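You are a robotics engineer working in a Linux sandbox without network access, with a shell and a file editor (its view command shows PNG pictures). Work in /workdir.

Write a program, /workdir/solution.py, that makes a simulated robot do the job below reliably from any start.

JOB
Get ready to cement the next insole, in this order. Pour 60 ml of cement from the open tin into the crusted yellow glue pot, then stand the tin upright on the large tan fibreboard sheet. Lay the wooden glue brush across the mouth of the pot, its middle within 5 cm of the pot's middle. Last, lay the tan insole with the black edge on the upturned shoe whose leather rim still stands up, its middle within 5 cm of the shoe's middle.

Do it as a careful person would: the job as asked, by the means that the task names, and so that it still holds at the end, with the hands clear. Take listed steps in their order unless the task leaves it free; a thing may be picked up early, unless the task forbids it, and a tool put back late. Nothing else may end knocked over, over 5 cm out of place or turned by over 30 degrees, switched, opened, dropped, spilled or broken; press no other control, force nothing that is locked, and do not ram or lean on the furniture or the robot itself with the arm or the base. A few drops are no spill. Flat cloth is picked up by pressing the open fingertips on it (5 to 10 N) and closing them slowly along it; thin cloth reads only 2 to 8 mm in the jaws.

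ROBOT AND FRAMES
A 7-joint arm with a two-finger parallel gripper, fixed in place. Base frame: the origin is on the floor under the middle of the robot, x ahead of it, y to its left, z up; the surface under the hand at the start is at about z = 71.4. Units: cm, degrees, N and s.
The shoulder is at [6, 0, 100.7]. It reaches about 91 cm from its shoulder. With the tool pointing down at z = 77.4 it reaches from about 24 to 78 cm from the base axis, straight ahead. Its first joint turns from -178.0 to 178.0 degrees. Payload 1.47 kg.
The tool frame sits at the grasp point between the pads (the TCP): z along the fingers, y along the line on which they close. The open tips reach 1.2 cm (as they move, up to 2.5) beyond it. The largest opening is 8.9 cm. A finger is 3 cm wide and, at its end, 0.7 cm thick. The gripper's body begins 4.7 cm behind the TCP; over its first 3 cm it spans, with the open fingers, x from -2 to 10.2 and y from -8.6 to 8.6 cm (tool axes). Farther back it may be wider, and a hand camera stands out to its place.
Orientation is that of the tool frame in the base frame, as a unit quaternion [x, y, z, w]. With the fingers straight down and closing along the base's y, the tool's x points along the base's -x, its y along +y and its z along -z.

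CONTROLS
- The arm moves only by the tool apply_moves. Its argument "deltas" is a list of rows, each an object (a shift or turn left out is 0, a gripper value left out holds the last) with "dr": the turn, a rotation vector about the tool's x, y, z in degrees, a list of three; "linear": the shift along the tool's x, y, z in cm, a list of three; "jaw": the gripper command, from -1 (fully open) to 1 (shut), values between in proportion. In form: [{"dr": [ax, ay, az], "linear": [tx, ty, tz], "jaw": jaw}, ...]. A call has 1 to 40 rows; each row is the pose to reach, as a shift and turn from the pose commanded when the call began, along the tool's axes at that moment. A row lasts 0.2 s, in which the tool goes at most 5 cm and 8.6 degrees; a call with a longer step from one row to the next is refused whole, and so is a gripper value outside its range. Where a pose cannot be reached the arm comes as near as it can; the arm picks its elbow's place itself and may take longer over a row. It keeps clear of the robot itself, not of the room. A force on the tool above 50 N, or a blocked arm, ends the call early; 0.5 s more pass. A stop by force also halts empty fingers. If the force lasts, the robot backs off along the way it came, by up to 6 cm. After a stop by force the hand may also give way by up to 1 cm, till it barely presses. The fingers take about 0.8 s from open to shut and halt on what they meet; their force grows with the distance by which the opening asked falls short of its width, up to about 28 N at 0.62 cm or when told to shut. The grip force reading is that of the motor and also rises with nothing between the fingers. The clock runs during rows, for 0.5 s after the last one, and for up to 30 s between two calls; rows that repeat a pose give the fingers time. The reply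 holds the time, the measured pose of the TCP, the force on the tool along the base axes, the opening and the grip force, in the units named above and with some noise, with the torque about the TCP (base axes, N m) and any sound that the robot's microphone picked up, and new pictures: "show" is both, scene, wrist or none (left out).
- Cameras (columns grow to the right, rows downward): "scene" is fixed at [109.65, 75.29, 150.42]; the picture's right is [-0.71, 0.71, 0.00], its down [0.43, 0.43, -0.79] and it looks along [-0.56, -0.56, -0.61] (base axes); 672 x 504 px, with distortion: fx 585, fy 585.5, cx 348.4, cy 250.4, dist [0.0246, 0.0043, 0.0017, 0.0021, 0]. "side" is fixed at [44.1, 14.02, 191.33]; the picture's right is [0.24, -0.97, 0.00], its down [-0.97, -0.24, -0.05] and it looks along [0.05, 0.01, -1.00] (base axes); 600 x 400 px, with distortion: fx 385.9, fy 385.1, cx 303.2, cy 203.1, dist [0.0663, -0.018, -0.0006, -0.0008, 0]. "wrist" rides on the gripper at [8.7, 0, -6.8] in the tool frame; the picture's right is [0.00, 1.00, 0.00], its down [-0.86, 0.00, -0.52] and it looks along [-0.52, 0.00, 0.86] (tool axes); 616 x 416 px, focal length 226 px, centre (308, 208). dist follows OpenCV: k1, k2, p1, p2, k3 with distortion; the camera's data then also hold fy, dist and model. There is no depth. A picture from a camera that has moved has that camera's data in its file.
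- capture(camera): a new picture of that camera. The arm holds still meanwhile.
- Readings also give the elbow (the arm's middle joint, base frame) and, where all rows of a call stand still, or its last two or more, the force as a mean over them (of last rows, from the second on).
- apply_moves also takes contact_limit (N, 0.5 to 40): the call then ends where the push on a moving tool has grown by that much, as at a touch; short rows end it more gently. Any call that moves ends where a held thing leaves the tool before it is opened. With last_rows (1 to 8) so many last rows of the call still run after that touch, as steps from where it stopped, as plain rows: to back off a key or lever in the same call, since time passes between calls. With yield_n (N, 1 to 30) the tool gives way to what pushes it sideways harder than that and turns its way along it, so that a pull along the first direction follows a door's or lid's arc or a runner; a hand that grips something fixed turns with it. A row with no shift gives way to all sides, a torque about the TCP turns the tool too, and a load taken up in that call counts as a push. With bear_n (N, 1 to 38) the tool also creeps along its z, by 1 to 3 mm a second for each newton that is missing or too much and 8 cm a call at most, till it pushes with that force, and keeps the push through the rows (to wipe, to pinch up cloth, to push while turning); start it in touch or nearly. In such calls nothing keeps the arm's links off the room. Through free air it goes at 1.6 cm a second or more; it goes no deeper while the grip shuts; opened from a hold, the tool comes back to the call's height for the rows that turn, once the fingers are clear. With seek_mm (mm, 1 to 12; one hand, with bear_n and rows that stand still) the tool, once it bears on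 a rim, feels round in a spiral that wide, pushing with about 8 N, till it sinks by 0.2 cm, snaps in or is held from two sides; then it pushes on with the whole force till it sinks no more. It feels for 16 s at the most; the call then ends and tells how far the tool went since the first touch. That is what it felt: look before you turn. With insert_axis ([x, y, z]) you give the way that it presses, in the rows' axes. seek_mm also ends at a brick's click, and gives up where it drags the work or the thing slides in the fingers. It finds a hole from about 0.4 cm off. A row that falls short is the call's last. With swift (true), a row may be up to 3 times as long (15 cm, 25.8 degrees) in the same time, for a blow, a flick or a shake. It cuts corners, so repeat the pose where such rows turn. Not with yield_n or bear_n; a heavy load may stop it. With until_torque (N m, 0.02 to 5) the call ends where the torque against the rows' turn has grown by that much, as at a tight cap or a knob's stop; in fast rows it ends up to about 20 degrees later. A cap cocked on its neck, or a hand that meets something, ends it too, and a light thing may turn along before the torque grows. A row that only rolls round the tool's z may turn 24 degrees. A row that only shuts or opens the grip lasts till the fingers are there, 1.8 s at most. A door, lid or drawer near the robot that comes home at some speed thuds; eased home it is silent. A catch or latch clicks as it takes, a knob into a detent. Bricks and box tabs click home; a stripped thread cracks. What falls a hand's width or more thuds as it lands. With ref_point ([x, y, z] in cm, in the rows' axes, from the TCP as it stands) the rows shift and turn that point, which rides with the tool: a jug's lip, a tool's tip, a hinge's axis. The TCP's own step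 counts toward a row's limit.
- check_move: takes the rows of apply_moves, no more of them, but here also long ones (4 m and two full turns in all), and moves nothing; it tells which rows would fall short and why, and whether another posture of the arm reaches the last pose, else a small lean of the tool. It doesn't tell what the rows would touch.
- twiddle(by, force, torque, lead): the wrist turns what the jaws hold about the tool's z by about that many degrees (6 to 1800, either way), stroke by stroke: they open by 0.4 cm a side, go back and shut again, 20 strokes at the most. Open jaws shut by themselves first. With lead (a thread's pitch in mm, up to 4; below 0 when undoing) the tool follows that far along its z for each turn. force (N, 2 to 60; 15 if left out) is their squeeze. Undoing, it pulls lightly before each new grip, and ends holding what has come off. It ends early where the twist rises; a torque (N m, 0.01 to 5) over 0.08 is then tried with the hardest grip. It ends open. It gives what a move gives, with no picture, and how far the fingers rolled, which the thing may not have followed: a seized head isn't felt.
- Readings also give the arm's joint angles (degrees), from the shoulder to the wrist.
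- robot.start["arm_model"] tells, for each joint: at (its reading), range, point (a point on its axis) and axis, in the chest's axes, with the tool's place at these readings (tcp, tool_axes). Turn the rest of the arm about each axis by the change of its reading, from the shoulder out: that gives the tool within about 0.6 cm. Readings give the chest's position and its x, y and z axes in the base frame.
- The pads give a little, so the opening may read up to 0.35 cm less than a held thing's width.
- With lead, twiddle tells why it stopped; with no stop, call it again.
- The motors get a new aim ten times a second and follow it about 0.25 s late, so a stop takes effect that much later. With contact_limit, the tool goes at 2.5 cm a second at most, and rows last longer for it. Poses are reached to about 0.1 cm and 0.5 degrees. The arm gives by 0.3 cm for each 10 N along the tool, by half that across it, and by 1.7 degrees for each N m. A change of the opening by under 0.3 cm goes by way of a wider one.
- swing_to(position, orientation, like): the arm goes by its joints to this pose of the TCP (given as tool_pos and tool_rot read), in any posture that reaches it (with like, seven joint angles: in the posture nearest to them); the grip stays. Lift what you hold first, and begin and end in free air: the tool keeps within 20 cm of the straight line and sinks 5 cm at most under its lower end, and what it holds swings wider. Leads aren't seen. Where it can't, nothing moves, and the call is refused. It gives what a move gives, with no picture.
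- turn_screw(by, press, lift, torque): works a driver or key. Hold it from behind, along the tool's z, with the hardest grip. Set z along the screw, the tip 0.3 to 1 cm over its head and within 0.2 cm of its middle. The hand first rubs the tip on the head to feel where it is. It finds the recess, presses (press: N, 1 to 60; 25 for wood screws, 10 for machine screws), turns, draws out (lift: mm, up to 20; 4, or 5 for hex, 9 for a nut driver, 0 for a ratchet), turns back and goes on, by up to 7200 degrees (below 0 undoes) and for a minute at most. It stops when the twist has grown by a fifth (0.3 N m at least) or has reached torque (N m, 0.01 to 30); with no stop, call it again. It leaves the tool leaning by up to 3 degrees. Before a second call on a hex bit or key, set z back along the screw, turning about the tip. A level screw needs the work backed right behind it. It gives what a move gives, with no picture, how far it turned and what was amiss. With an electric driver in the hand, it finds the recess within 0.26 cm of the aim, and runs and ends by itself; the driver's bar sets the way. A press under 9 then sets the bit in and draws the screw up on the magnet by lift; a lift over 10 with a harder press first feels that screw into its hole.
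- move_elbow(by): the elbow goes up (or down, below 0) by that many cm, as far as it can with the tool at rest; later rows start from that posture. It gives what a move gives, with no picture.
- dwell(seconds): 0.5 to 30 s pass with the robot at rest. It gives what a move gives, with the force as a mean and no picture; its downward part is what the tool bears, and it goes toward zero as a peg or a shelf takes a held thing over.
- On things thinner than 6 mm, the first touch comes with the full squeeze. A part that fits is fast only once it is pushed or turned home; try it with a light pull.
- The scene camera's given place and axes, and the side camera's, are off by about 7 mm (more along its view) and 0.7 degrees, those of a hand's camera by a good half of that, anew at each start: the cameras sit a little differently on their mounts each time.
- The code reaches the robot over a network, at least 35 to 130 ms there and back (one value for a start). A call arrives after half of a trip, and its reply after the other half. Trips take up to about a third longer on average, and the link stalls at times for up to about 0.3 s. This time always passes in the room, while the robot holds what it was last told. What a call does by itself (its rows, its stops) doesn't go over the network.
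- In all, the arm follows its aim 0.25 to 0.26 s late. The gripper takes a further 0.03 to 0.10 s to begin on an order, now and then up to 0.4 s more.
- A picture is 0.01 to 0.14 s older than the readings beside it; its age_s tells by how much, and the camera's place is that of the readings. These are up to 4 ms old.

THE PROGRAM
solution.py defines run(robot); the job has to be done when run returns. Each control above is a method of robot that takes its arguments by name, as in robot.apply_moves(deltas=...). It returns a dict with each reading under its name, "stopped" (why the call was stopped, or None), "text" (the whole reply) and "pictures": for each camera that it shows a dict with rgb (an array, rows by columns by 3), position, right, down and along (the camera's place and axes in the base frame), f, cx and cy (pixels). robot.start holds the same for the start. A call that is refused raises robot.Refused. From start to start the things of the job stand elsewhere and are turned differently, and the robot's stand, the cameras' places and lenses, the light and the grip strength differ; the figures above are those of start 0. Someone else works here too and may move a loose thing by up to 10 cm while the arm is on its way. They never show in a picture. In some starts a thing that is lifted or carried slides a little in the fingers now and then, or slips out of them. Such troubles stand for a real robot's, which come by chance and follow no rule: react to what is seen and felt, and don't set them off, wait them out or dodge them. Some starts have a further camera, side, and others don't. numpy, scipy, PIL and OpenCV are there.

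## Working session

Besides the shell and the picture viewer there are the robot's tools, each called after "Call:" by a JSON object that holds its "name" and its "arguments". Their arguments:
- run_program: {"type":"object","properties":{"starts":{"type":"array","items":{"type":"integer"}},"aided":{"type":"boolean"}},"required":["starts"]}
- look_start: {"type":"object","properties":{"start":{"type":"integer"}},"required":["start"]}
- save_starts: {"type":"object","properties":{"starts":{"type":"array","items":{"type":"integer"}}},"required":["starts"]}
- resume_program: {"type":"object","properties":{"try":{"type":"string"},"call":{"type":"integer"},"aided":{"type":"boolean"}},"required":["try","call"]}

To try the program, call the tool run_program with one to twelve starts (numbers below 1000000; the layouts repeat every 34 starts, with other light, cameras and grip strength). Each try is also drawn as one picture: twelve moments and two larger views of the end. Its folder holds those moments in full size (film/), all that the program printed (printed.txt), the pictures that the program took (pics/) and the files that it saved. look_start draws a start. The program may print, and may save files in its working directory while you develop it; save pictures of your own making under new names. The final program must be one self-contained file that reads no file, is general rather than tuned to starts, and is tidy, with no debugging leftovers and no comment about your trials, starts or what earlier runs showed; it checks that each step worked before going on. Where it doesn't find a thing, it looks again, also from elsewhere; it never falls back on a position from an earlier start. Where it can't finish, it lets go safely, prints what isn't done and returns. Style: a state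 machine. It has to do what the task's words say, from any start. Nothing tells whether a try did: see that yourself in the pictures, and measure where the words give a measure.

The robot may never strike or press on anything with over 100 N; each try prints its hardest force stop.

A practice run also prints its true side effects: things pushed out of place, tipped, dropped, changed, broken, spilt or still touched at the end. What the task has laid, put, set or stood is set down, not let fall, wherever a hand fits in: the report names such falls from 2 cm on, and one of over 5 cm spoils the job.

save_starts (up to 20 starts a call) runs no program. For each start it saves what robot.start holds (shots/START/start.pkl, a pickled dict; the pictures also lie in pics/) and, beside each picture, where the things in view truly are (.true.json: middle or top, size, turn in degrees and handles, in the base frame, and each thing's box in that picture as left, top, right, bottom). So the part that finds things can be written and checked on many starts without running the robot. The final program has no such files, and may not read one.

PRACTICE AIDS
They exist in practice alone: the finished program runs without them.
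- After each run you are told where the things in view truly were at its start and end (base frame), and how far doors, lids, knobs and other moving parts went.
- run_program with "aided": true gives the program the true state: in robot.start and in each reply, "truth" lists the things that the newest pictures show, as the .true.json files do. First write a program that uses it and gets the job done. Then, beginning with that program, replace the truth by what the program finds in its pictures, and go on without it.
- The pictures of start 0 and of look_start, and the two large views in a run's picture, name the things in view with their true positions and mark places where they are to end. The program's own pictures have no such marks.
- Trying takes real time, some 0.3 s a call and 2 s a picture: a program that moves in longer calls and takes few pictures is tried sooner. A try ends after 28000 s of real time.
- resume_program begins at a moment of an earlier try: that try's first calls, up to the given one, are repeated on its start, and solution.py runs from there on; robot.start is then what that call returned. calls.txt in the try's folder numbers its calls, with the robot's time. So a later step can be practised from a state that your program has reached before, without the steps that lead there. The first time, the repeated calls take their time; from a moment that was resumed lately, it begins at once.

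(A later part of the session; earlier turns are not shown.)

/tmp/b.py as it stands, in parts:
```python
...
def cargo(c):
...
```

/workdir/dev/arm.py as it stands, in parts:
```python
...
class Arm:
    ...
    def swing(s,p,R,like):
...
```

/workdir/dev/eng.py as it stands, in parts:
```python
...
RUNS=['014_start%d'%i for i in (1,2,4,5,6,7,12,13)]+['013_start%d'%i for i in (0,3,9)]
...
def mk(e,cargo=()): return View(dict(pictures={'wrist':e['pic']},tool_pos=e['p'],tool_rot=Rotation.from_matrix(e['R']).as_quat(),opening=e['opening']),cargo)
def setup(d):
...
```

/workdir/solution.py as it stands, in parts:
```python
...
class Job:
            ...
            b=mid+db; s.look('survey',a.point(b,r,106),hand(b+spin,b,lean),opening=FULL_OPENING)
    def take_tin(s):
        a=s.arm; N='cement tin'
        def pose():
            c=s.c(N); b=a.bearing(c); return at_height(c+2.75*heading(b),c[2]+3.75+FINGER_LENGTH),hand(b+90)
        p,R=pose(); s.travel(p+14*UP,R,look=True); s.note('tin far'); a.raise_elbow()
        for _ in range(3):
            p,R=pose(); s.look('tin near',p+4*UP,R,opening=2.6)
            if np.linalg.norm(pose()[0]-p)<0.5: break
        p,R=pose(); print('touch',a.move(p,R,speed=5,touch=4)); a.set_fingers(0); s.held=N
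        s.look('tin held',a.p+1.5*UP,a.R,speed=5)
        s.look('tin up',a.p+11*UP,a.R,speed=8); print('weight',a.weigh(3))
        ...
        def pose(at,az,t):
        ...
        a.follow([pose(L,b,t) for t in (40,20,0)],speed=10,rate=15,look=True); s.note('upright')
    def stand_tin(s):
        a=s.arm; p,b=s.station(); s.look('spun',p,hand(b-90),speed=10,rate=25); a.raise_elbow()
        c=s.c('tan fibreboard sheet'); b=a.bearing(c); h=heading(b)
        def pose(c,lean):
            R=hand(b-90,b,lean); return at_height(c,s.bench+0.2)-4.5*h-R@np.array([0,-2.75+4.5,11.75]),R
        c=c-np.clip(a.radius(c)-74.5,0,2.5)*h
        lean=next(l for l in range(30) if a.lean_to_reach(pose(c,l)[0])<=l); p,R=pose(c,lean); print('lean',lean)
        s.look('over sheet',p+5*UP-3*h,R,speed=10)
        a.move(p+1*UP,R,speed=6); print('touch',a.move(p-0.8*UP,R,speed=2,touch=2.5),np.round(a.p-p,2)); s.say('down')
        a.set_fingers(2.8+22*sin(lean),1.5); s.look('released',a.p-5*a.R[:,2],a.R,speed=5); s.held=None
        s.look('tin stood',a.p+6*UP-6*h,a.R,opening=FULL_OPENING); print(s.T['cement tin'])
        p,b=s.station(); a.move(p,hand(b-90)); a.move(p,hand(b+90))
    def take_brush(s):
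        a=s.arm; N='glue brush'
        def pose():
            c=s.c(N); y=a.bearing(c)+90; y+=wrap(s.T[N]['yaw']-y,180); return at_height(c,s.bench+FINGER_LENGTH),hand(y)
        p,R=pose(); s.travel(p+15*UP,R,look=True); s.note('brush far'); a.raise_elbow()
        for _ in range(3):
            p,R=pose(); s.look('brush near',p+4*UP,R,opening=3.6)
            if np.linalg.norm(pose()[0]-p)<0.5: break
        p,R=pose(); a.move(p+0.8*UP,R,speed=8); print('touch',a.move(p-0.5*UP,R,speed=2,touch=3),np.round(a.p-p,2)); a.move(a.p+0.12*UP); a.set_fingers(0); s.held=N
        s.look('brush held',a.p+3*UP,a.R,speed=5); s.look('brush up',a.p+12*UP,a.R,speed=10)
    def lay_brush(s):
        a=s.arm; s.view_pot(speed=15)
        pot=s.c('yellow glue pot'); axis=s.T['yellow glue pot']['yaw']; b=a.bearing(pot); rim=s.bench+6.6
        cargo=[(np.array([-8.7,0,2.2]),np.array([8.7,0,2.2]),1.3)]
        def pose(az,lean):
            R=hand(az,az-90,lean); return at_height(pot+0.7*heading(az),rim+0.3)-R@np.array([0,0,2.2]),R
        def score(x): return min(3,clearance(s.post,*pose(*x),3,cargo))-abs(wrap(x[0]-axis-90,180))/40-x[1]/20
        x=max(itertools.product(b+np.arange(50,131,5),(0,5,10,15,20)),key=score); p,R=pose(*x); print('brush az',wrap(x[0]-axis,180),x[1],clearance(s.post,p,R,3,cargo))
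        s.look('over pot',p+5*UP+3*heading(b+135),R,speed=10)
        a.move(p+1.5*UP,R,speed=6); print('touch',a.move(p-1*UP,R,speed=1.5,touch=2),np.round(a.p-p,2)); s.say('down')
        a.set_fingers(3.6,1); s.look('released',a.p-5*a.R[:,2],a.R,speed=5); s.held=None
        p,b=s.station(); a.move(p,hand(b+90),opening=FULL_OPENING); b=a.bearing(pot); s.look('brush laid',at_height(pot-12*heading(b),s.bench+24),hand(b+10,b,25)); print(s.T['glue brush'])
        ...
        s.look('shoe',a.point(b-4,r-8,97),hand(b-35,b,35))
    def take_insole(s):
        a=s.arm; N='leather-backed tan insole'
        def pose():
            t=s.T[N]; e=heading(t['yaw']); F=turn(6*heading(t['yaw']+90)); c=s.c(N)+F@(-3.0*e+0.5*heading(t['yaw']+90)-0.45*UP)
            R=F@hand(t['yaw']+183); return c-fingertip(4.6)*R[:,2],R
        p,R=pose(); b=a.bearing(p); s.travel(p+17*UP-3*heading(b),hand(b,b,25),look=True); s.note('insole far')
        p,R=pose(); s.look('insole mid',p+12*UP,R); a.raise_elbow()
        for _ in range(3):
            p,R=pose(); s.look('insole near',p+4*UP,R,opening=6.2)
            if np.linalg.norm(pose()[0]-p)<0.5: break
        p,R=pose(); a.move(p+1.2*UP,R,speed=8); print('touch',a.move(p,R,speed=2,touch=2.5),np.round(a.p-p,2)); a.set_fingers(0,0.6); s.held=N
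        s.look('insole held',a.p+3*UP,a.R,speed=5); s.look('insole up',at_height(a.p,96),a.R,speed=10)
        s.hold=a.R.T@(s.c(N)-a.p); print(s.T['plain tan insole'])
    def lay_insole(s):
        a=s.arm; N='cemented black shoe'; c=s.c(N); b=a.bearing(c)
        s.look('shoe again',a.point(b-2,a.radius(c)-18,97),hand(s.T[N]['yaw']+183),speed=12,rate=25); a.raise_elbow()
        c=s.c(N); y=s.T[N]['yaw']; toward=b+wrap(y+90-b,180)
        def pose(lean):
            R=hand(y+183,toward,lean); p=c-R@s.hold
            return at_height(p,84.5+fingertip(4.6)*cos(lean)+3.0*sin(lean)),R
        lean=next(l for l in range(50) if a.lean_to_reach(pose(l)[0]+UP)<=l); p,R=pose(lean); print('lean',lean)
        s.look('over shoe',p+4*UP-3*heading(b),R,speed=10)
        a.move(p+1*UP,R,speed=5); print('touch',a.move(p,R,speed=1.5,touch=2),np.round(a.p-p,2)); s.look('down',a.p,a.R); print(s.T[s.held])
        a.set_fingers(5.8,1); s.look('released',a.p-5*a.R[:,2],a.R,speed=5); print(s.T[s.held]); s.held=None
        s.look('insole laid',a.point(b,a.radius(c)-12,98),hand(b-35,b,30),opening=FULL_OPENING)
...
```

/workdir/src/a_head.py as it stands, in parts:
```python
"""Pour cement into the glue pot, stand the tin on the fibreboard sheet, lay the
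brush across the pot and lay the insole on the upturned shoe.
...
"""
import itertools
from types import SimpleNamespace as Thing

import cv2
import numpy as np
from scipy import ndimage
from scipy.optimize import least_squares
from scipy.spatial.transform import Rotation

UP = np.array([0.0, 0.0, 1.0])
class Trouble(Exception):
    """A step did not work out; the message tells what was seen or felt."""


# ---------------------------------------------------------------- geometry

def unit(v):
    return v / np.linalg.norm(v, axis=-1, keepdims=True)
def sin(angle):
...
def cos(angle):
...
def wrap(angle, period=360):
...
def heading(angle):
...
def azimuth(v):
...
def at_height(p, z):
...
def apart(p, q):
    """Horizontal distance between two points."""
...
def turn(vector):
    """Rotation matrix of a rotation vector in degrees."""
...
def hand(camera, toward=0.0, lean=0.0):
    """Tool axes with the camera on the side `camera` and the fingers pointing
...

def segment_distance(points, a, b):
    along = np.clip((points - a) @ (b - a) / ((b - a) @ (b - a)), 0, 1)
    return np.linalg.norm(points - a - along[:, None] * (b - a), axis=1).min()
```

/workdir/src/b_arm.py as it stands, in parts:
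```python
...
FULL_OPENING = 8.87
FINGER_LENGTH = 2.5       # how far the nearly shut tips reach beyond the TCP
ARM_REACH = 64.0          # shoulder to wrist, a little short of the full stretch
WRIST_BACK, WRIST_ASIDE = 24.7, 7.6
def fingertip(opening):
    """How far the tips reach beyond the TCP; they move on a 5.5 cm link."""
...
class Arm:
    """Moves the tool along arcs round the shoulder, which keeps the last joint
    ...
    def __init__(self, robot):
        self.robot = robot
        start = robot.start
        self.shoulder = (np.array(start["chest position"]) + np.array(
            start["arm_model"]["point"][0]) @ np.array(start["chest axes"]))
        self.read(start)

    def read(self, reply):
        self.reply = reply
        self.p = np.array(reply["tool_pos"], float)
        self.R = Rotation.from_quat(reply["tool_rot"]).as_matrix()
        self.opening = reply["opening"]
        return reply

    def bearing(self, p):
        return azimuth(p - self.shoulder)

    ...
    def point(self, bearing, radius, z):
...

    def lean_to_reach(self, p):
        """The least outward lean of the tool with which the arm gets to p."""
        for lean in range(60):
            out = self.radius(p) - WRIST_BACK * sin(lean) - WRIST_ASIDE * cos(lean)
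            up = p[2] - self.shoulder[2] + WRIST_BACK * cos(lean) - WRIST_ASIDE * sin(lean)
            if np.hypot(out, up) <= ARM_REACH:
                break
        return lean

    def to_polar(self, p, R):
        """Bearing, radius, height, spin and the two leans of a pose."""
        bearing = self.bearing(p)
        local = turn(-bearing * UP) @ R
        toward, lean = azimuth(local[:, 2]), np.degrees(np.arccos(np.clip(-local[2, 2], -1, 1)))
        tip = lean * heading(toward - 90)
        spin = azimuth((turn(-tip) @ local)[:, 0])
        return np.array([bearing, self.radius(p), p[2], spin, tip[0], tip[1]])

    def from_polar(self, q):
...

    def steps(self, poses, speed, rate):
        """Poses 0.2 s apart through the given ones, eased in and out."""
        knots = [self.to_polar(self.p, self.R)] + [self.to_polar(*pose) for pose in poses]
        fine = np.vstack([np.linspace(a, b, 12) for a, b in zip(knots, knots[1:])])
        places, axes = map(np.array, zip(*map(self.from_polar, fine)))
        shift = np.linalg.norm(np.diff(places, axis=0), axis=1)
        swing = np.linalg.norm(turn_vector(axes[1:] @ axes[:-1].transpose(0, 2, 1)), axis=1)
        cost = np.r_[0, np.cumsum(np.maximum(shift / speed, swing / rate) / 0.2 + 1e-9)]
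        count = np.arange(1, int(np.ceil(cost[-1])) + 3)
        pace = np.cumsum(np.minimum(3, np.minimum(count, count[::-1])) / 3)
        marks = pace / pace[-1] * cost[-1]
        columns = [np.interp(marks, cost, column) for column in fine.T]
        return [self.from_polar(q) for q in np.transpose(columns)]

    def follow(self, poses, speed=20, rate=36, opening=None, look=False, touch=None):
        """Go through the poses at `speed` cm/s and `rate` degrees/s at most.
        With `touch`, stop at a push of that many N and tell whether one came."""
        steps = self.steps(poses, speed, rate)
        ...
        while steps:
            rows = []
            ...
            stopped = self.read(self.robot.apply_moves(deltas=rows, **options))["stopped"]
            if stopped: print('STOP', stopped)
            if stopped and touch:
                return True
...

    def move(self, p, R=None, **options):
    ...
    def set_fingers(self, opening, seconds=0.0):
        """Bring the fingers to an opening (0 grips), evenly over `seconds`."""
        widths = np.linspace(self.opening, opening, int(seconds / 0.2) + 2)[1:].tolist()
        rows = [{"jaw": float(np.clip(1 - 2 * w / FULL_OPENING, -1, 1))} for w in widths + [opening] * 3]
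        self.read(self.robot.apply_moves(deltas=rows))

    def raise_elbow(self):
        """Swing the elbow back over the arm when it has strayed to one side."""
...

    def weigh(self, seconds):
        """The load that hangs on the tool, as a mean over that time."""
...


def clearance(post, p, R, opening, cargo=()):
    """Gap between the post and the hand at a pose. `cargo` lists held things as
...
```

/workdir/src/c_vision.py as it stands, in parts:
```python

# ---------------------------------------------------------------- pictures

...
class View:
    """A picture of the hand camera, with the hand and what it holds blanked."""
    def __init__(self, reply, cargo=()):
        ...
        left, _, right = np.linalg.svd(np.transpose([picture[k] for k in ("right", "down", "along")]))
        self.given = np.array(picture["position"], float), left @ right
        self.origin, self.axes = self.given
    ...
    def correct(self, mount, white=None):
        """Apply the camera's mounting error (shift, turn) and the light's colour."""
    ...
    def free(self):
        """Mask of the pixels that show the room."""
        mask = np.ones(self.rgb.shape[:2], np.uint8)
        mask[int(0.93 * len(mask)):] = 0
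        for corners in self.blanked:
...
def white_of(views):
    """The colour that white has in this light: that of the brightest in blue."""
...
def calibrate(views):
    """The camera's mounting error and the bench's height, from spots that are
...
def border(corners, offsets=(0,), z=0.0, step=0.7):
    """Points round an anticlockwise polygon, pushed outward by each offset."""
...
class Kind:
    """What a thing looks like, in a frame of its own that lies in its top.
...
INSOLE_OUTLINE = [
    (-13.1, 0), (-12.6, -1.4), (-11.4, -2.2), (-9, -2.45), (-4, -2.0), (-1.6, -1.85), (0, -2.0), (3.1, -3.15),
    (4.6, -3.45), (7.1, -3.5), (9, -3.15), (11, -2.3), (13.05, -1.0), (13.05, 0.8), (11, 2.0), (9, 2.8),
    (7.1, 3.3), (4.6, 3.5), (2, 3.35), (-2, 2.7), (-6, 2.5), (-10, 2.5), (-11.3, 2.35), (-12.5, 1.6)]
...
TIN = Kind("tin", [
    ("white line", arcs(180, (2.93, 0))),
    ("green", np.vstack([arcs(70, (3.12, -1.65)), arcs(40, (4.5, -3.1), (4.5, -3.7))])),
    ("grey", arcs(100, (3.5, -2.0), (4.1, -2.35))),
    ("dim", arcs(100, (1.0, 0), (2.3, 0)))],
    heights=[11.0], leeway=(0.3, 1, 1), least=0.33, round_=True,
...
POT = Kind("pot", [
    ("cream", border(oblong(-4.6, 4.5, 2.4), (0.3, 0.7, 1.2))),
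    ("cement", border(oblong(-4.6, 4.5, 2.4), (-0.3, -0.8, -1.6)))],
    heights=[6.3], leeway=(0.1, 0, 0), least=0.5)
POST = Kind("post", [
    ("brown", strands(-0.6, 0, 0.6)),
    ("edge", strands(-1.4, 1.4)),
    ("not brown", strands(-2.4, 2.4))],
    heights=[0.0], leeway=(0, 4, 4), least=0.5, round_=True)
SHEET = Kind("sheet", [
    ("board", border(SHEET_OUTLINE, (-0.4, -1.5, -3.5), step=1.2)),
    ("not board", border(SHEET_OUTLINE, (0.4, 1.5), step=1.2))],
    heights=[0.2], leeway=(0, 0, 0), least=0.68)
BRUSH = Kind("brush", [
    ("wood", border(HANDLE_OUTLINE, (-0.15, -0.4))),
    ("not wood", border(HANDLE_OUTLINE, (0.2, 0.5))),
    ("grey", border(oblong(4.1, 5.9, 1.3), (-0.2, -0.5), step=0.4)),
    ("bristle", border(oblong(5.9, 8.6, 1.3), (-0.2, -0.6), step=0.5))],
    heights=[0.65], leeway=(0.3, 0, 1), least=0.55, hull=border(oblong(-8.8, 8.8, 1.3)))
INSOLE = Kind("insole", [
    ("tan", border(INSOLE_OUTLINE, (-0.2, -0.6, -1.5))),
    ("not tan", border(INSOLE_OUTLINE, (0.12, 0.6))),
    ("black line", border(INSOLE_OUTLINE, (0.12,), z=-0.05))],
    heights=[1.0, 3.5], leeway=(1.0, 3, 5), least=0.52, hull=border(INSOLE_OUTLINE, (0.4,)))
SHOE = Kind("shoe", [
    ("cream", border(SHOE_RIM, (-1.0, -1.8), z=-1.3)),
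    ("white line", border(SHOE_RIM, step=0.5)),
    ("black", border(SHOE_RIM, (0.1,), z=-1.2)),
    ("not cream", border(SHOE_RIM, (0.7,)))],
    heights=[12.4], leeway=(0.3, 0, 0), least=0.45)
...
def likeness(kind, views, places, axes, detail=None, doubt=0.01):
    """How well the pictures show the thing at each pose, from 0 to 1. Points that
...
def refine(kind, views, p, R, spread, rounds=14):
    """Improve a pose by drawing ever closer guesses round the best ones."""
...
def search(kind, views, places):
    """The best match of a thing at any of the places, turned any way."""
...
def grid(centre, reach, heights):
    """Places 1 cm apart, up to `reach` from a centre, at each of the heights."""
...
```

View /workdir/out/s1.png

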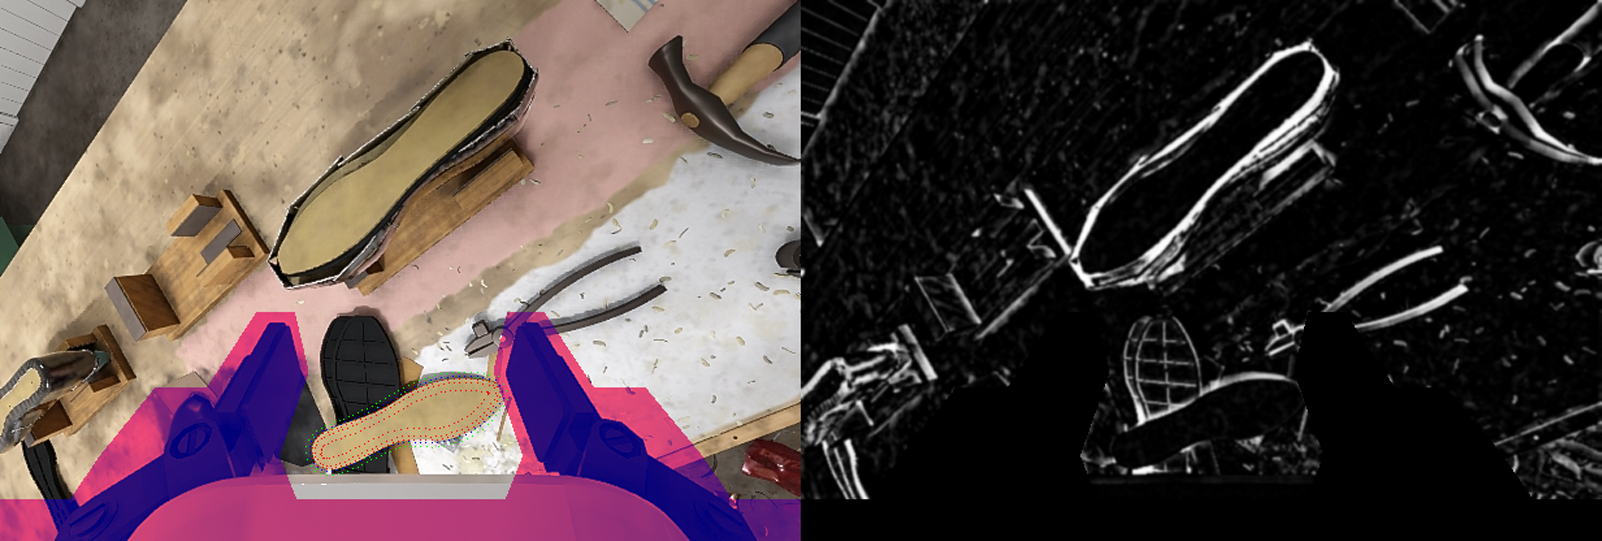

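```bash
cd /workdir && sed -i 's/int(0.93 \* len(mask))/int(0.87 * len(mask))/' src/c_vision.py && cat > /tmp/c.py <<'E'
exec(open('/tmp/b.py').read().split('cases=')[0])
k=INSOLE; ims=[]; rows={}
P=border(INSOLE_OUTLINE,(0.12,),z=-0.05)
def addl(v):
    tone=np.log((v.rgb.astype(np.float32)+8)/(v.white+8)).astype(np.float32); red=tone[...,0]; names=[]
    lo=cv2.erode(red,np.ones((3,3),np.uint8)); hi=cv2.dilate(red,np.ones((7,7),np.uint8))
    for n,f in (('a',np.clip((-0.7-lo)/0.3,0,1)),('b',np.clip((-1.0-lo)/0.3,0,1)),('c',np.clip((hi-lo-0.7)/0.3,0,1)),('d',np.clip((hi-lo-1.0)/0.3,0,1))):
        v.layers[n]=np.where(v.free(),cv2.GaussianBlur(f,(0,0),0.6),np.nan).astype(np.float32)
for d in RUNS[:6]+RUNS[7:8]:
    W,S,m,b,w=setup(d)
    for l,n,c in (('insole laid','plain tan insole',''),('insole mid','plain tan insole',''),('survey','plain tan insole',''),('insole laid',0,''),('insole mid',0,''),('insole near',0,''),('insole up',0,''),('survey',0,'')):
        e=[e for e in W if e['label']==l][-1]; V=S if l=='survey' else [mk(e,cargo(c)).correct(m,w)]; q=e['TT'][n or 'leather-backed tan insole']
        t=refine(k,V,np.array(q['centre'])+.2*UP,turn(q['yaw']*UP)@turn([0,q['tilt']*0.7,0]),k.spread); [addl(v) for v in V]
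        rows.setdefault((l,n),[]).append([t.fit]+[likeness(Kind('',[(x,P)],0,(0,0,0),0),V,t.p[None],t.R[None],doubt=0)[0] for x in 'abcd'])
for r,v in rows.items(): print(r,np.round(np.min(v,0),2),np.round(np.max(v,0),2))
E
time python3 /tmp/c.py
```

```text
('insole laid', 'plain tan insole') [0.55 0.37 0.32 0.35 0.3 ] [0.61 0.61 0.48 0.57 0.47]
('insole mid', 'plain tan insole') [0.45 0.39 0.36 0.33 0.23] [0.48 0.54 0.5  0.43 0.38]
('survey', 'plain tan insole') [0.44 0.5  0.41 0.33 0.23] [0.48 0.62 0.6  0.47 0.43]
('insole laid', 0) [0.7  0.72 0.55 0.59 0.52] [0.78 0.92 0.88 0.89 0.87]
('insole mid', 0) [0.64 0.63 0.41 0.59 0.36] [0.7  0.93 0.89 0.92 0.88]
('insole near', 0) [0.6  0.73 0.62 0.67 0.48] [0.69 0.87 0.83 0.86 0.82]
('insole up', 0) [0.41 0.87 0.8  0.75 0.6 ] [0.47 0.99 0.99 0.94 0.9 ]
('survey', 0) [0.56 0.48 0.3  0.41 0.23] [0.63 0.81 0.7  0.82 0.71]
real	0m21.691s
user	0m33.788s
sys	0m0.572s
```

```bash
cd /workdir && python3 - <<'E'
s=open('src/a_head.py').read()
s=s.replace('''import itertools
from types''','''import itertools
from collections import Counter
from types''').replace('from scipy import ndimage\n','').replace('from scipy.spatial.transform','from scipy.spatial.distance import cdist\nfrom scipy.spatial.transform')
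a=s.index('def segment_distance')
s=s[:a].rstrip()+'\n'
s=s.replace('''seen or felt."""
''','''seen or felt."""


class Slipped(Trouble):
    """The thing that was being carried has left the fingers."""
''')
open('src/a_head.py','w').write(s)

s=open('src/b_arm.py').read()
a=s.index('    def lean_to_reach'); b=s.index('    def to_polar')
s=s[:a]+'''    def reaches(self, p, R):
        way = p - WRIST_BACK * R[:, 2] - self.shoulder
        across = np.linalg.norm(np.cross(way, R[:, 2])) - WRIST_ASIDE
        return np.hypot(way @ R[:, 2], across) <= ARM_REACH

'''+s[b:]
s=s.replace('''        self.read(start)

''','''        self.gripping = False
        self.read(start)

''')
s=s.replace('''        self.opening = reply["opening"]
        return reply''','''        self.opening = reply["opening"]
        if self.gripping and (self.opening < 0.3 or "left the tool" in (reply["stopped"] or "")):
            self.gripping = False
            raise Slipped("it slipped out of the fingers")
        return reply''')
s=s.replace("            if stopped: print('STOP', stopped)\n","")
s=s.replace('def steps(self, poses, speed, rate):','def steps(self, poses, speed=20, rate=36):')
s=s.replace('''        """Bring the fingers to an opening (0 grips), evenly over `seconds`."""
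''','''        """Bring the fingers to an opening (0 grips), evenly over `seconds`."""
        self.gripping = False
''')
a=s.index('    def raise_elbow'); b=s.index('    def weigh')
s=s[:a]+'''    def swing(self, R):
        """Turn the tool to R where it is, into the posture with the elbow on top."""
        bearing, radius, _, spin, *_ = self.to_polar(self.p, R)
        like = [bearing, 2 * (radius - 48), 0, 190 - 1.6 * radius, 0, 70, -spin]
        self.read(self.robot.swing_to(position=self.p.tolist(), like=[float(angle) for angle in like],
                                      orientation=Rotation.from_matrix(R).as_quat().tolist()))

    def raise_elbow(self, may_swing=False):
        """Bring the elbow back over the arm when it has strayed to one side."""
        stray = abs(self.reply["joint angles"][2])
        with contextlib.suppress(self.robot.Refused):
            if may_swing and stray > 60:
                self.swing(self.R)
            elif stray > 15:
                self.read(self.robot.move_elbow(by=20))

'''+s[b:]
a=s.index('def clearance')
s=s[:a]+'''def clearance(pole, p, R, opening, cargo):
    """The gap between an upright obstacle and the hand at a pose, with the points
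    `cargo` (tool frame) in it."""
    points = (pole.line - p) @ R
    wide = max(opening / 2 + 4.2, 5.8)
    boxes = np.array([[-1.5, 1.5, -opening / 2 - 1.5, opening / 2 + 1.5, -3, 2.5],   # fingers
                      [-2, 2, -wide, wide, -9, -3],                                  # their links
                      [-3.8, 3.8, -5.4, 5.4, -16, -6.5],                             # body
                      [-6, 0, -2.5, 2.5, -13, -8],                                   # plug
                      [0, 10.5, -2.6, 2.6, -13, -4.7]])[:, None]                     # camera
    outside = np.maximum(np.maximum(boxes[..., 0::2] - points, points - boxes[..., 1::2]), 0)
    wrist = np.linspace([0, 0, -16], [0, 0, -26], 6)
    return min(np.linalg.norm(outside, axis=2).min(), cdist(points, wrist).min() - 5.5,
               *(cdist(points, hull).min() for hull in cargo)) - pole.radius
'''
open('src/b_arm.py','w').write(s)
s=open('src/a_head.py').read().replace('import itertools\n','import contextlib\nimport itertools\n'); open('src/a_head.py','w').write(s)
E
cat > src/d_job.py <<'E'


# -------------------------------------------------------- looking and moving

CARRY_HEIGHT = 24.0       # of the TCP above the bench
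CARRY_RADIUS = 64.0       # how far out the upright tool gets at that height


class Worker:
    """What all steps need: where things are, what is held, and safe ways to go."""

    def __init__(self, robot):
        self.robot, self.arm = robot, Arm(robot)
        self.mount, self.white, self.bench = np.zeros(6), None, None
        self.things = {}      # the latest sighting of each kind
        self.held = None      # kind, pose in the tool frame, and the grasp it was taken with

    def cargo(self):
        return [self.held.kind.hull @ self.held.R.T + self.held.p] if self.held else []

    def view(self):
        return View(self.arm.reply, self.cargo()).correct(self.mount, self.white)

    def gap(self, p, R, opening=None):
        """The room between the hand at a pose and the post or the standing tin."""
        poles = []
        for kind, heights, radius in ((POST, (0, 70), 1.7), (TIN, (-11, -3), 4.6)):
            if kind in self.things and not (kind is TIN and self.handling is TIN):
                thing = self.things[kind]
                poles.append(Thing(line=thing.p + np.arange(*heights)[:, None] * thing.R[:, 2], radius=radius))
        opening = self.arm.opening if opening is None else opening
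        return min([clearance(pole, p, R, opening, self.cargo()) for pole in poles], default=np.inf)

    def go(self, *poses, **options):
        """Follow the poses, unless that leads into an obstacle."""
        limit = min(0.3, self.gap(self.arm.p, self.arm.R) - 0.2)
        if min(self.gap(*pose) for pose in self.arm.steps(poses)) < limit:
            raise Trouble("the way is not clear")
        return self.arm.follow(poses, **options)

    def travel(self, p, R, **options):
        """Go to a pose by way of the carrying height, drawn in as far as the post asks."""
        arm = self.arm
        ends = np.array([arm.to_polar(arm.p, arm.R), arm.to_polar(p, R)])
        ends[:, 2] = max(*ends[:, 2], self.bench + CARRY_HEIGHT)
        wanted = min(4, self.gap(arm.p, arm.R) - 0.5, self.gap(p, R) - 0.5)
        for radius in np.arange(CARRY_RADIUS, 28, -3):
            ends[:, 1] = np.minimum(ends[:, 1], radius)
            poses = [*map(arm.from_polar, ends), (p, R)]
            if min(self.gap(*pose) for pose in arm.steps(poses)) > wanted:
                break
        self.go(*poses, **options)

    def leaning(self, pose, most):
        """The least lean, and pose(lean), that the arm reaches with a little to spare."""
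        for lean in range(most + 1):
            p, R = pose(lean)
            if self.arm.reaches(p + UP, R):
                return lean, p, R
        raise Trouble("the place is out of reach")

    def spot(self, kind, views, reach=13, heights=None):
        """Search round a thing's last place; None unless it is seen there."""
        known = self.things[kind]
        heights = heights or [self.bench + height for height in kind.heights]
        thing = search(kind, views, grid(known.p, reach, heights))
        return thing if thing.fit >= kind.least else None

    def shift(self, kind, thing):
        """How far a sighting is from the one before, with 5 degrees as 1 cm."""
        known = self.things[kind]
        turned = 0 if kind.round else wrap(thing.yaw - known.yaw, 180 if kind is POT else 360)
        return max(apart(thing.p, known.p), abs(turned) / 5)

    def find(self, kind):
        """See a thing again in the last picture and tell whether it is where it was.
        If not, look for it from three other places."""
        thing = self.spot(kind, [self.view()])
        if thing and self.shift(kind, thing) < 1.5:
            self.things[kind] = thing
            return True
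        arm, views, place = self.arm, [], (thing or self.things[kind]).p
        spin = 80 if arm.to_polar(arm.p, arm.R)[3] > 0 else -80
        for aside in (-12, 0, 12):
            bearing = arm.bearing(place) + aside
            spots = [arm.point(bearing, radius, self.bench + 29)
                     for radius in np.arange(np.clip(arm.radius(place) - 14, 32, 60), 29, -3)]
            R = hand(bearing + spin)
            self.travel(next((p for p in spots if self.gap(p, R) > 4), spots[-1]), R, speed=12, look=True)
            views.append(self.view())
        thing = self.spot(kind, views, reach=30)
        if not thing:
            raise Trouble(f"the {kind.name} is not to be seen")
        self.things[kind] = thing
        return False

    def approach(self, kind, viewpoint, **options):
        """Go to viewpoint(thing) until the thing is seen to be where it was thought."""
        for _ in range(3):
            self.travel(*viewpoint(self.things[kind]), look=True, **options)
            if self.find(kind):
                return self.things[kind]
        raise Trouble(f"the {kind.name} does not stay in one place")

    def check_unmoved(self, kind):
        """Object if the last picture, which shows only part of a thing, puts it elsewhere."""
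        known, views = self.things[kind], [self.view()]
        here = refine(kind, views, known.p, known.R, kind.spread / 3, rounds=4)
        there = search(kind, views, grid(known.p, 12, [known.p[2]]))
        if apart(there.p, known.p) > 2 and there.fit > here.fit + 0.1:
            raise Trouble(f"the {kind.name} has been moved")

    def check_hold(self):
        """Measure in the last picture how the held thing sits in the fingers."""
        arm, held = self.arm, self.held
        view = View(arm.reply).correct(self.mount, self.white)
        spread = np.array([0.6, 0.1, 0.4, 0, 3, 0] if held.kind.round else [0.7, 0.15, 0.4, 2, 3, 2])
        thing = refine(held.kind, [view], arm.p + arm.R @ held.p, arm.R @ held.R, spread, rounds=18)
        if thing.fit > 0.35:
            held.p, held.R = arm.R.T @ (thing.p - arm.p), arm.R.T @ thing.R
        return thing.fit > 0.35

    def take(self, kind, grasps, opening, widths, deeper=0.0):
        """Home in on a thing, grip it and lift it. grasps(thing) lists the poses
        that would do, best first; `widths` bounds what the fingers should read."""
        arm, self.handling = self.arm, kind

        def grasp(thing, above=0):
            for p, R in grasps(thing):
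                if abs(arm.to_polar(p, R)[3]) < 150 and arm.reaches(p, R) and self.gap(p, R, opening) > 1:
                    return p + above * UP, R
            raise Trouble(f"the hand cannot get at the {kind.name}")

        for _ in range(3):
            thing = self.approach(kind, lambda thing: grasp(thing, 14), opening=FULL_OPENING)
            arm.raise_elbow(may_swing=True)
            self.go(grasp(thing, 4), opening=opening, speed=12, look=True)
            if self.find(kind):
                break
        else:
            raise Trouble(f"the {kind.name} does not stay in one place")
        thing = self.things[kind]
        p, R = grasp(thing)
        arm.follow([(p + 3.5 * UP, R), (p + 2 * UP, R)], speed=6)
        if arm.move(p - deeper * UP, R, speed=2, touch=3):
            if arm.p[2] > p[2] + 0.6:
                raise Trouble(f"the fingers met something above the {kind.name}")
            arm.move(arm.p + 0.12 * UP)
        arm.set_fingers(0, 0.6)
        if not widths[0] < arm.opening < widths[1]:
            width = arm.opening
            arm.set_fingers(opening)
            raise Trouble(f"the fingers read {width:.1f} cm, which is not the {kind.name}")
        axes = R @ np.diag([1, -1, -1]) if kind.round else thing.R
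        self.held = Thing(kind=kind, p=R.T @ (thing.p - arm.p), R=R.T @ axes, grasp=(arm.p, R), opening=opening)
        arm.gripping = True
        arm.follow([(arm.p + 3 * UP, R), (arm.p + 11 * UP, R)], speed=6, look=True)
        if not self.check_hold():
            self.put_back()
            raise Trouble(f"what was lifted does not look like the {kind.name}")

    def set_down(self, p, R, opening, deeper):
        """Lower the held thing to a pose, or up to `deeper` below it until it is
        felt to bear; then let go and draw the fingers off."""
        arm = self.arm
        self.go((p + 2 * UP, R), speed=5)
        if not arm.move(p - deeper * UP, R, speed=1.3, touch=2.2) and deeper:
            raise Trouble(f"nothing is felt under the {self.held.kind.name}")
        arm.set_fingers(opening, 1.4)
        self.drop_hold()
        arm.move(arm.p - 5 * arm.R[:, 2], speed=5)

    def drop_hold(self):
        """Note that the hand is empty, and that the thing was last seen in it."""
        held, self.held = self.held, None
        p, R = self.arm.p + self.arm.R @ held.p, self.arm.R @ held.R
        self.things[held.kind] = Thing(p=p, R=turn(azimuth(R[:, 0]) * UP), yaw=azimuth(R[:, 0]))

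    def put_back(self):
        p, R = self.held.grasp
        self.travel(p + 8 * UP, R, speed=10, rate=20)
        with contextlib.suppress(Trouble):
            self.set_down(p, R, self.held.opening, deeper=1.5)
        if self.held:
            self.set_down(p, R, self.held.opening, deeper=0)


# --------------------------------------------------------------------- job

ML_WANTED = 60.0
NEWTON_PER_ML = 0.0084    # contact cement weighs 0.86 g/ml
ML_PER_DEGREE = 9.5       # what one more degree of tilt lets out of the tin
HOLDING_TILT = 65.0       # nothing runs out at this tilt
FIRST_TILT = 79.0
POT_RIM = 0.3             # above the pot's frame
MOST_SETBACKS = 4         # in any one state

# Survey poses: bearing from the middle of the work, spin, outward lean, radius.
SURVEY = [(48, 0, 45, 40), (25, 50, 30, 38), (18, -20, 45, 42), (-8, 0, 50, 42),
          (-18, -55, 25, 36), (-32, 20, 40, 40), (-55, 0, 35, 40)]
TAKE_STATE = {TIN: "take_tin", BRUSH: "take_brush", INSOLE: "take_insole"}


class Job(Worker):
    """The state machine: each state is a method that returns the next one's name."""

    def __init__(self, robot):
        super().__init__(robot)
        self.setbacks = Counter()
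        self.survey_views = []
        self.handling = None
        self.full_weight, self.poured, self.tilt = None, 0.0, FIRST_TILT
        self.to_do = {"pour": "pour 60 ml of cement into the pot",
                      "stand_tin": "stand the tin on the fibreboard sheet",
                      "lay_brush": "lay the brush across the pot",
                      "lay_insole": "lay the insole on the shoe"}

    def run(self):
        state = "survey"
        while state not in ("done", "give_up"):
            try:
                state = getattr(self, state)()
            except (Trouble, self.robot.Refused) as trouble:
                print(f"{state}: {trouble}")
                state = self.recover(state, trouble)
        getattr(self, state)()

    def recover(self, state, trouble):
        """Back off and choose where to go on: the same state, or picking up again."""
        arm = self.arm
        self.setbacks[state] += 1
        with contextlib.suppress(Trouble, self.robot.Refused):
            if arm.R[2, 2] < -0.7 and self.bench and arm.p[2] < self.bench + CARRY_HEIGHT - 5:
                arm.move(arm.p - 5 * arm.R[:, 2], speed=5)
        if self.held and not arm.gripping:
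            self.drop_hold()
        if self.setbacks[state] > MOST_SETBACKS:
            return "give_up"
        if self.handling and not self.held:
            return TAKE_STATE[self.handling]
        return state

    def done(self):
        print(f"Done; about {self.poured:.0f} ml were poured.")

    def give_up(self):
        with contextlib.suppress(Trouble, self.robot.Refused):
            if self.held:
                self.put_back()
        print("Not done: " + "; ".join(self.to_do.values()) + ".")

    def survey(self):
        """Look over the bench, calibrate the hand camera and find everything."""
        arm, scene = self.arm, self.robot.start["pictures"]["scene"]
        eye, gaze = np.array(scene["position"]), np.array(scene["along"])
        middle = arm.bearing(eye + gaze * (arm.shoulder[2] - 26 - eye[2]) / gaze[2])
        height = arm.shoulder[2] + 5.5
        arm.move(arm.point(arm.bearing(arm.p), min(arm.radius(arm.p), 35), height + 2))
        with contextlib.suppress(self.robot.Refused):
            arm.swing(hand(arm.bearing(arm.p)))
        aside = (0, 25, -25, 12, -12)[self.setbacks["survey"]]
        for bearing, spin, lean, radius in SURVEY:
            bearing += middle + aside
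            arm.move(arm.point(bearing, radius, height), hand(bearing + spin, bearing, lean),
                     opening=FULL_OPENING, look=True)
            self.survey_views.append(View(arm.reply))
        views = self.survey_views[-2 * len(SURVEY):]
        self.mount, self.bench = calibrate(views)
        self.white = white_of(views)
        views = [view.correct(self.mount, self.white) for view in views]
        for kind in (POST, TIN, POT, SHEET, BRUSH, INSOLE, SHOE):
            if kind not in self.things:
                places = grid(arm.shoulder, 92, [self.bench + height for height in kind.heights])
                ahead = np.abs(wrap(azimuth((places - arm.shoulder).T) - middle)) < 90
                thing = search(kind, views, places[ahead & (apart(places.T, arm.shoulder) > 25)])
                if thing.fit >= kind.least:
                    self.things[kind] = thing
        needed = [TIN, POT, SHEET, BRUSH, INSOLE, SHOE] + [POST] * (self.setbacks["survey"] < 2)
        missing = [kind.name for kind in needed if kind not in self.things]
        if missing:
            raise Trouble("not found: " + ", ".join(missing))
        return "take_tin"

    def take_tin(self):
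        """Pinch the far wall of the neck, which leaves the near lip free to pour."""
        def grasps(tin):
            bearing = self.arm.bearing(tin.p)
            return [(tin.p + 2.75 * heading(bearing + aside) + (FINGER_LENGTH - 1.75) * UP,
                     hand(bearing + aside + 90)) for aside in (0, -45, 45, -90, -135)]

        self.take(TIN, grasps, opening=2.6, widths=(0.4, 1.3))
        return "pour" if "pour" in self.to_do else "stand_tin"

    def pot_viewpoint(self, pot, back):
        bearing = self.arm.bearing(pot.p)
        radius = min(self.arm.radius(pot.p) - back, CARRY_RADIUS)
        return self.arm.point(bearing + 2, radius, self.bench + CARRY_HEIGHT), hand(bearing + 90)

    def station(self):
        """A free place on the left of the pot, and its bearing."""
        arm, pot = self.arm, self.things[POT]
        p = pot.p - 7 * heading(arm.bearing(pot.p)) + 10 * heading(arm.bearing(pot.p) + 90)
        bearing = arm.bearing(p)
        return arm.point(bearing, min(arm.radius(p), CARRY_RADIUS), self.bench + CARRY_HEIGHT), bearing

    def pour(self):
        """Tip the tin over the pot in spells, weighing it in between."""
        arm = self.arm
        pot = self.approach(POT, lambda pot: self.pot_viewpoint(pot, 13), speed=12, rate=20)
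        station, bearing = self.station()
        self.go((station, hand(bearing + 90)), speed=12, rate=20, look=True)
        self.check_hold()
        arm.raise_elbow(may_swing=True)

        def tilted(lip, way, tilt):
            R = hand(way + 90, way, tilt)
            return lip - R @ (self.held.p + [0, -3.0, 0]), R

        def over(way, tilt):
            rise = POT_RIM + 0.9 + 1.5 / sin(tilt) + max(0, 5.6 * cos(tilt) / sin(tilt))
            return tilted(pot.p + 0.5 * heading(way) + rise * UP, way, tilt)

        def merit(way):
            room = min(2.5, self.gap(*over(way, HOLDING_TILT)), self.gap(*over(way, 85)))
            return room - abs(wrap(way - pot.yaw, 180)) / 20

        def tip(start, end, rate):
            arm.follow([over(way, tilt) for tilt in np.linspace(start, end, 5)], speed=5, rate=rate)

        way = max(arm.bearing(pot.p) + np.arange(-30, 31, 2), key=merit)
        tilting = [tilted(station - 3 * heading(bearing) - 2 * UP, bearing, tilt)
                   for tilt in (0, 20, 40, HOLDING_TILT)]
        p, R = over(way, HOLDING_TILT)
        beside = p + 3 * heading(way + 90) + 3 * UP, R
        self.go(*tilting, speed=10, rate=15)
        arm.raise_elbow()
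        try:
            self.go(beside, speed=8, rate=15)
            arm.raise_elbow()
            arm.move(*beside, look=True)
            self.check_unmoved(POT)
            self.go((p, R), speed=5)
            self.full_weight = self.full_weight or arm.weigh(90)
            while self.poured < ML_WANTED - 4:
                if self.tilt > 90:
                    raise Trouble("no more cement comes out")
                tip(HOLDING_TILT, self.tilt, rate=6)
                arm.weigh(6)
                tip(self.tilt, HOLDING_TILT, rate=10)
                arm.weigh(2)
                self.poured = (self.full_weight - arm.weigh(60)) / NEWTON_PER_ML
                self.tilt += np.clip((ML_WANTED - self.poured) / ML_PER_DEGREE, 0, 4)
            del self.to_do["pour"]
        finally:
            arm.follow([beside, tilting[-1]], speed=8, rate=15)
            arm.raise_elbow()
            arm.follow(tilting[::-1], speed=10, rate=15)
        return "stand_tin"

    def stand_tin(self):
        """Turn the tin to the far side of the hand and stand it on the sheet."""
        arm = self.arm
        station, bearing = self.station()
        sheet = self.approach(SHEET, lambda _: (station, hand(bearing - 90)), speed=10, rate=25)
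        bearing, radius = arm.bearing(sheet.p), arm.radius(sheet.p)
        near_edge = arm.point(bearing, radius - np.clip(radius - 74.5, 0, 2.5) - 4.5, sheet.p[2])

        def standing(lean):
            R = hand(bearing - 90, bearing, lean)
            return near_edge - R @ (self.held.p + [0, 4.5, 11]), R

        lean, p, R = self.leaning(standing, 22)
        arm.raise_elbow()
        self.travel(p + 5 * UP - 3 * heading(bearing), R, speed=10, look=True)
        self.check_hold()
        self.check_unmoved(SHEET)
        self.set_down(*standing(lean), opening=min(2.8 + 22 * sin(lean), FULL_OPENING), deeper=1.2)
        arm.move(arm.p + 6 * UP - 6 * heading(bearing), opening=FULL_OPENING, look=True)
        self.find(TIN)
        if apart(self.things[TIN].p, sheet.p) > 5:
            raise Trouble("the tin does not stand on the sheet")
        del self.to_do["stand_tin"]
        return "take_brush"

    def take_brush(self):
        """Grip the brush's middle, the fingertips just clear of what it lies on."""
        def grasps(brush):
            left = self.arm.bearing(brush.p) + 90
            left += wrap(brush.yaw - left, 180)
            return [(brush.p + (FINGER_LENGTH - 0.65) * UP, hand(left + flip)) for flip in (0, 180)]

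        self.take(BRUSH, grasps, opening=3.6, widths=(0.8, 2.9), deeper=0.5)
        return "lay_brush"

    def lay_brush(self):
        """Lay the brush as squarely across the pot as the post allows."""
        arm = self.arm
        pot = self.approach(POT, lambda pot: self.pot_viewpoint(pot, 10), speed=15)
        self.check_hold()
        bearing = arm.bearing(pot.p)

        def lying(way, lean):
            R = hand(way, way - 90, lean)
            return pot.p + 0.7 * heading(way) + (POT_RIM + 0.7) * UP - R @ self.held.p, R

        def merit(choice):
            room = min(3, self.gap(*lying(*choice), opening=3.6)) if arm.reaches(*lying(*choice)) else -9
            return room - abs(wrap(choice[0] - pot.yaw - 90, 180)) / 40 - choice[1] / 20

        choice = max(itertools.product(bearing + np.arange(50, 131, 5), range(0, 26, 5)), key=merit)
        p, R = lying(*choice)
        arm.raise_elbow()
        self.travel(p + 5 * UP + 3 * heading(bearing + 135), R, speed=10, look=True)
        self.check_hold()
        self.check_unmoved(POT)
        self.set_down(*lying(*choice), opening=3.6, deeper=1.2)
        radius = min(arm.radius(pot.p) - 12, CARRY_RADIUS)
        self.travel(arm.point(bearing + 3, radius, self.bench + CARRY_HEIGHT), hand(bearing + 10, bearing, 25),
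                    look=True)
        self.check_lies_on(BRUSH, POT, POT_RIM + 0.7)
        del self.to_do["lay_brush"]
        return "take_insole"

    def check_lies_on(self, kind, base, rise):
        """Object unless a thing is seen on top of another, near its middle."""
        arm, middle = self.arm, self.things[base].p
        views = [self.view()]
        thing = self.spot(kind, views, reach=6, heights=[middle[2] + rise])
        if not thing:
            self.travel(*arm.from_polar(arm.to_polar(arm.p, arm.R) + [6, -4, 3, 30, 0, 0]), look=True)
            thing = self.spot(kind, [self.view()], reach=6, heights=[middle[2] + rise])
        if not thing or apart(thing.p, middle) > 4.5:
            raise Trouble(f"the {kind.name} does not lie on the middle of the {base.name}")

    def take_insole(self):
        """Grip the insole's waist, the fingertips just below its edges."""
        def grasps(insole):
            pitch = np.degrees(np.arcsin(-insole.R[2, 0]))
            axes = turn(insole.yaw * UP) @ turn([0, pitch, 0])
            tips = insole.p + axes @ [-3.0, 0.5, -0.85]
            return [(tips + fingertip(4.6) * axes[:, 2], axes @ hand(3 + flip)) for flip in (180, 0)]

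        self.take(INSOLE, grasps, opening=6.2, widths=(4.2, 5.7))
        return "lay_insole"

    def lay_insole(self):
        """Lay the insole on the shoe, toe to toe, leaning the hand as reach demands."""
        arm = self.arm

        def camera_side(shoe):
            side = shoe.yaw + azimuth(self.held.R[:, 0])
            return side if abs(wrap(side - arm.bearing(shoe.p))) < 150 else side + 180

        def viewpoint(shoe):
            radius = min(arm.radius(shoe.p) - 16, CARRY_RADIUS)
            return arm.point(arm.bearing(shoe.p) - 2, radius, shoe.p[2] + 12.5), hand(camera_side(shoe))

        shoe = self.approach(SHOE, viewpoint, speed=12, rate=25)
        self.check_hold()
        bearing = arm.bearing(shoe.p)
        outward = bearing + wrap(shoe.yaw + 90 - bearing, 180)

        def lying(lean):
            R = hand(camera_side(shoe), outward, lean)
            height = shoe.p[2] + 0.1 + max(fingertip(4.6), self.held.p[2] + 0.5) * cos(lean) + 3.0 * sin(lean)
            return at_height(shoe.p - R @ self.held.p, height), R

        lean, p, R = self.leaning(lying, 45)
        arm.raise_elbow()
        self.go((p + 4 * UP - 3 * heading(bearing), R), speed=10, look=True)
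        self.check_hold()
        self.check_unmoved(SHOE)
        self.set_down(*lying(lean), opening=5.8, deeper=0)
        self.travel(arm.point(bearing, arm.radius(shoe.p) - 12, shoe.p[2] + 13.5), hand(bearing - 35, bearing, 30),
                    opening=FULL_OPENING, look=True)
        self.check_lies_on(INSOLE, SHOE, 0.5)
        del self.to_do["lay_insole"]
        return "done"


def run(robot):
    Job(robot).run()
E
cat > src/z_dev.py <<'E'


# ---- development wrapper
def run(robot):
    import sys, pickle, traceback, time
    sys.stdout = open('log.txt', 'w'); G = globals(); T = {}; LOG = []; J = []
    NAMES = {'tin': ('cement tin', 5.5), 'pot': ('yellow glue pot', 3.0), 'sheet': ('tan fibreboard sheet', 0.1), 'brush': ('glue brush', 0.3), 'insole': ('leather-backed tan insole', 0.35), 'shoe': ('cemented black shoe', 6.0)}
    def where():
        return '/'.join(f.name for f in traceback.extract_stack()[:-2] if hasattr(Job, f.name) and f.name not in ('run', 'go', '__init__'))
    read0 = Arm.read
    def read(arm, o):
        job = J[0] if J else None; held = NAMES[job.held.kind.name][0] if job and job.held else None
        for t in o.get('truth') or []:
            if 'size' not in t: continue
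            old = T.get(t['name'])
            if old and t['name'] != held and t['name'] != T.get('last held') and np.linalg.norm(np.subtract(old['centre'], t['centre'])) > 1.0: print('MOVED', where(), t['name'], old['centre'], t['centre'], old['yaw'], t['yaw'])
            T[t['name']] = t
        if held or o.get('pictures'): T['last held'] = held
        if o.get('stopped'): print('   STOP', where(), o['stopped'][:70], np.round(o['wrist_force'], 1))
        q = np.round(o['joint angles']).astype(int).tolist()
        if 'wrist' in (o.get('pictures') or {}):
            p = o['pictures']['wrist']; d = {k: v for k, v in p.items() if k != 'rgb'}; d['png'] = cv2.imencode('.png', p['rgb'])[1]
            LOG.append(dict(label=where(), cam='wrist', pic=d, truth=o.get('truth'), p=np.array(o['tool_pos']), R=Rotation.from_quat(o['tool_rot']).as_matrix(), opening=o['opening'], cargo=job.cargo() if job else []))
            print('%4.0f #%d %s' % (o['time'], len(LOG) - 1, where()), q, o['opening'])
        elif max(abs(q[0]), abs(q[4]), abs(q[6])) > 160 or abs(q[2]) > 75 or q[5] < -80: print('%4.0f   JOINTS' % o['time'], where(), q)
        return read0(arm, o)
    Arm.read = read
    def err(kind, t):
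        if kind.name not in NAMES or NAMES[kind.name][0] not in T: return 'fit %.2f' % t.fit
        n, dz = NAMES[kind.name]; q = T[n]; d = t.p - np.array(q['centre']) - dz * t.R[:, 2]
        return 'fit %.2f err %s yaw %.0f' % (t.fit, np.round(d, 1).tolist(), 0 if kind.round else wrap(t.yaw - q['yaw'], 180 if kind is POT else 360))
    search0, refine0 = search, refine; depth = [0]
    def search1(kind, views, places):
        depth[0] += 1; t0 = time.process_time(); t = search0(kind, views, places); depth[0] -= 1
        print('      search', kind.name, err(kind, t), 'LOW' if t.fit < kind.least + 0.03 and 'unmoved' not in where() else '', '%.0fs' % (time.process_time() - t0)); return t
    def refine1(kind, *a, **k):
        t = refine0(kind, *a, **k)
        if not depth[0]: print('      refine', kind.name, err(kind, t))
        return t
    G['search'], G['refine'] = search1, refine1
    weigh0 = Arm.weigh
    def weigh(arm, s):
        w = weigh0(arm, s); job = J[0]
        if s > 20: print('      weigh %.3f tilt %.1f ml %.1f' % (w, job.tilt, ((job.full_weight or w) - w) / NEWTON_PER_ML))
        return w
    Arm.weigh = weigh
    down0 = Worker.set_down
    def down(job, p, R, *a, **k):
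        print('      set_down lean %.0f gap %.1f' % (np.degrees(np.arccos(min(1, -R[2, 2]))), job.gap(p, R)), 'hold', np.round(job.held.p, 1).tolist()); return down0(job, p, R, *a, **k)
    Worker.set_down = down
    try:
        J.append(Job(robot)); J[0].run()
    except Exception: print('CRASH', traceback.format_exc())
    finally:
        for n, _ in NAMES.values():
            if n in T: print('END', n, T[n]['centre'], T[n]['yaw'], T[n]['tilt'])
        pickle.dump(LOG, open('log.pkl', 'wb')); sys.stdout.flush(); sys.stdout = sys.__stdout__
E
cat > mk.sh <<'E'
#!/bin/sh
cd /workdir; cat src/a_head.py src/b_arm.py src/c_vision.py src/d_job.py > solution.py
[ "$1" = dev ] && cat src/z_dev.py >> solution.py
python3 -c "exec(open('solution.py').read())" && wc -l solution.py
E
chmod +x mk.sh; ./mk.sh dev; python3 -m pyflakes solution.py 2>&1 | head
```

```text
1077 solution.py
python3.13: No module named pyflakes
```

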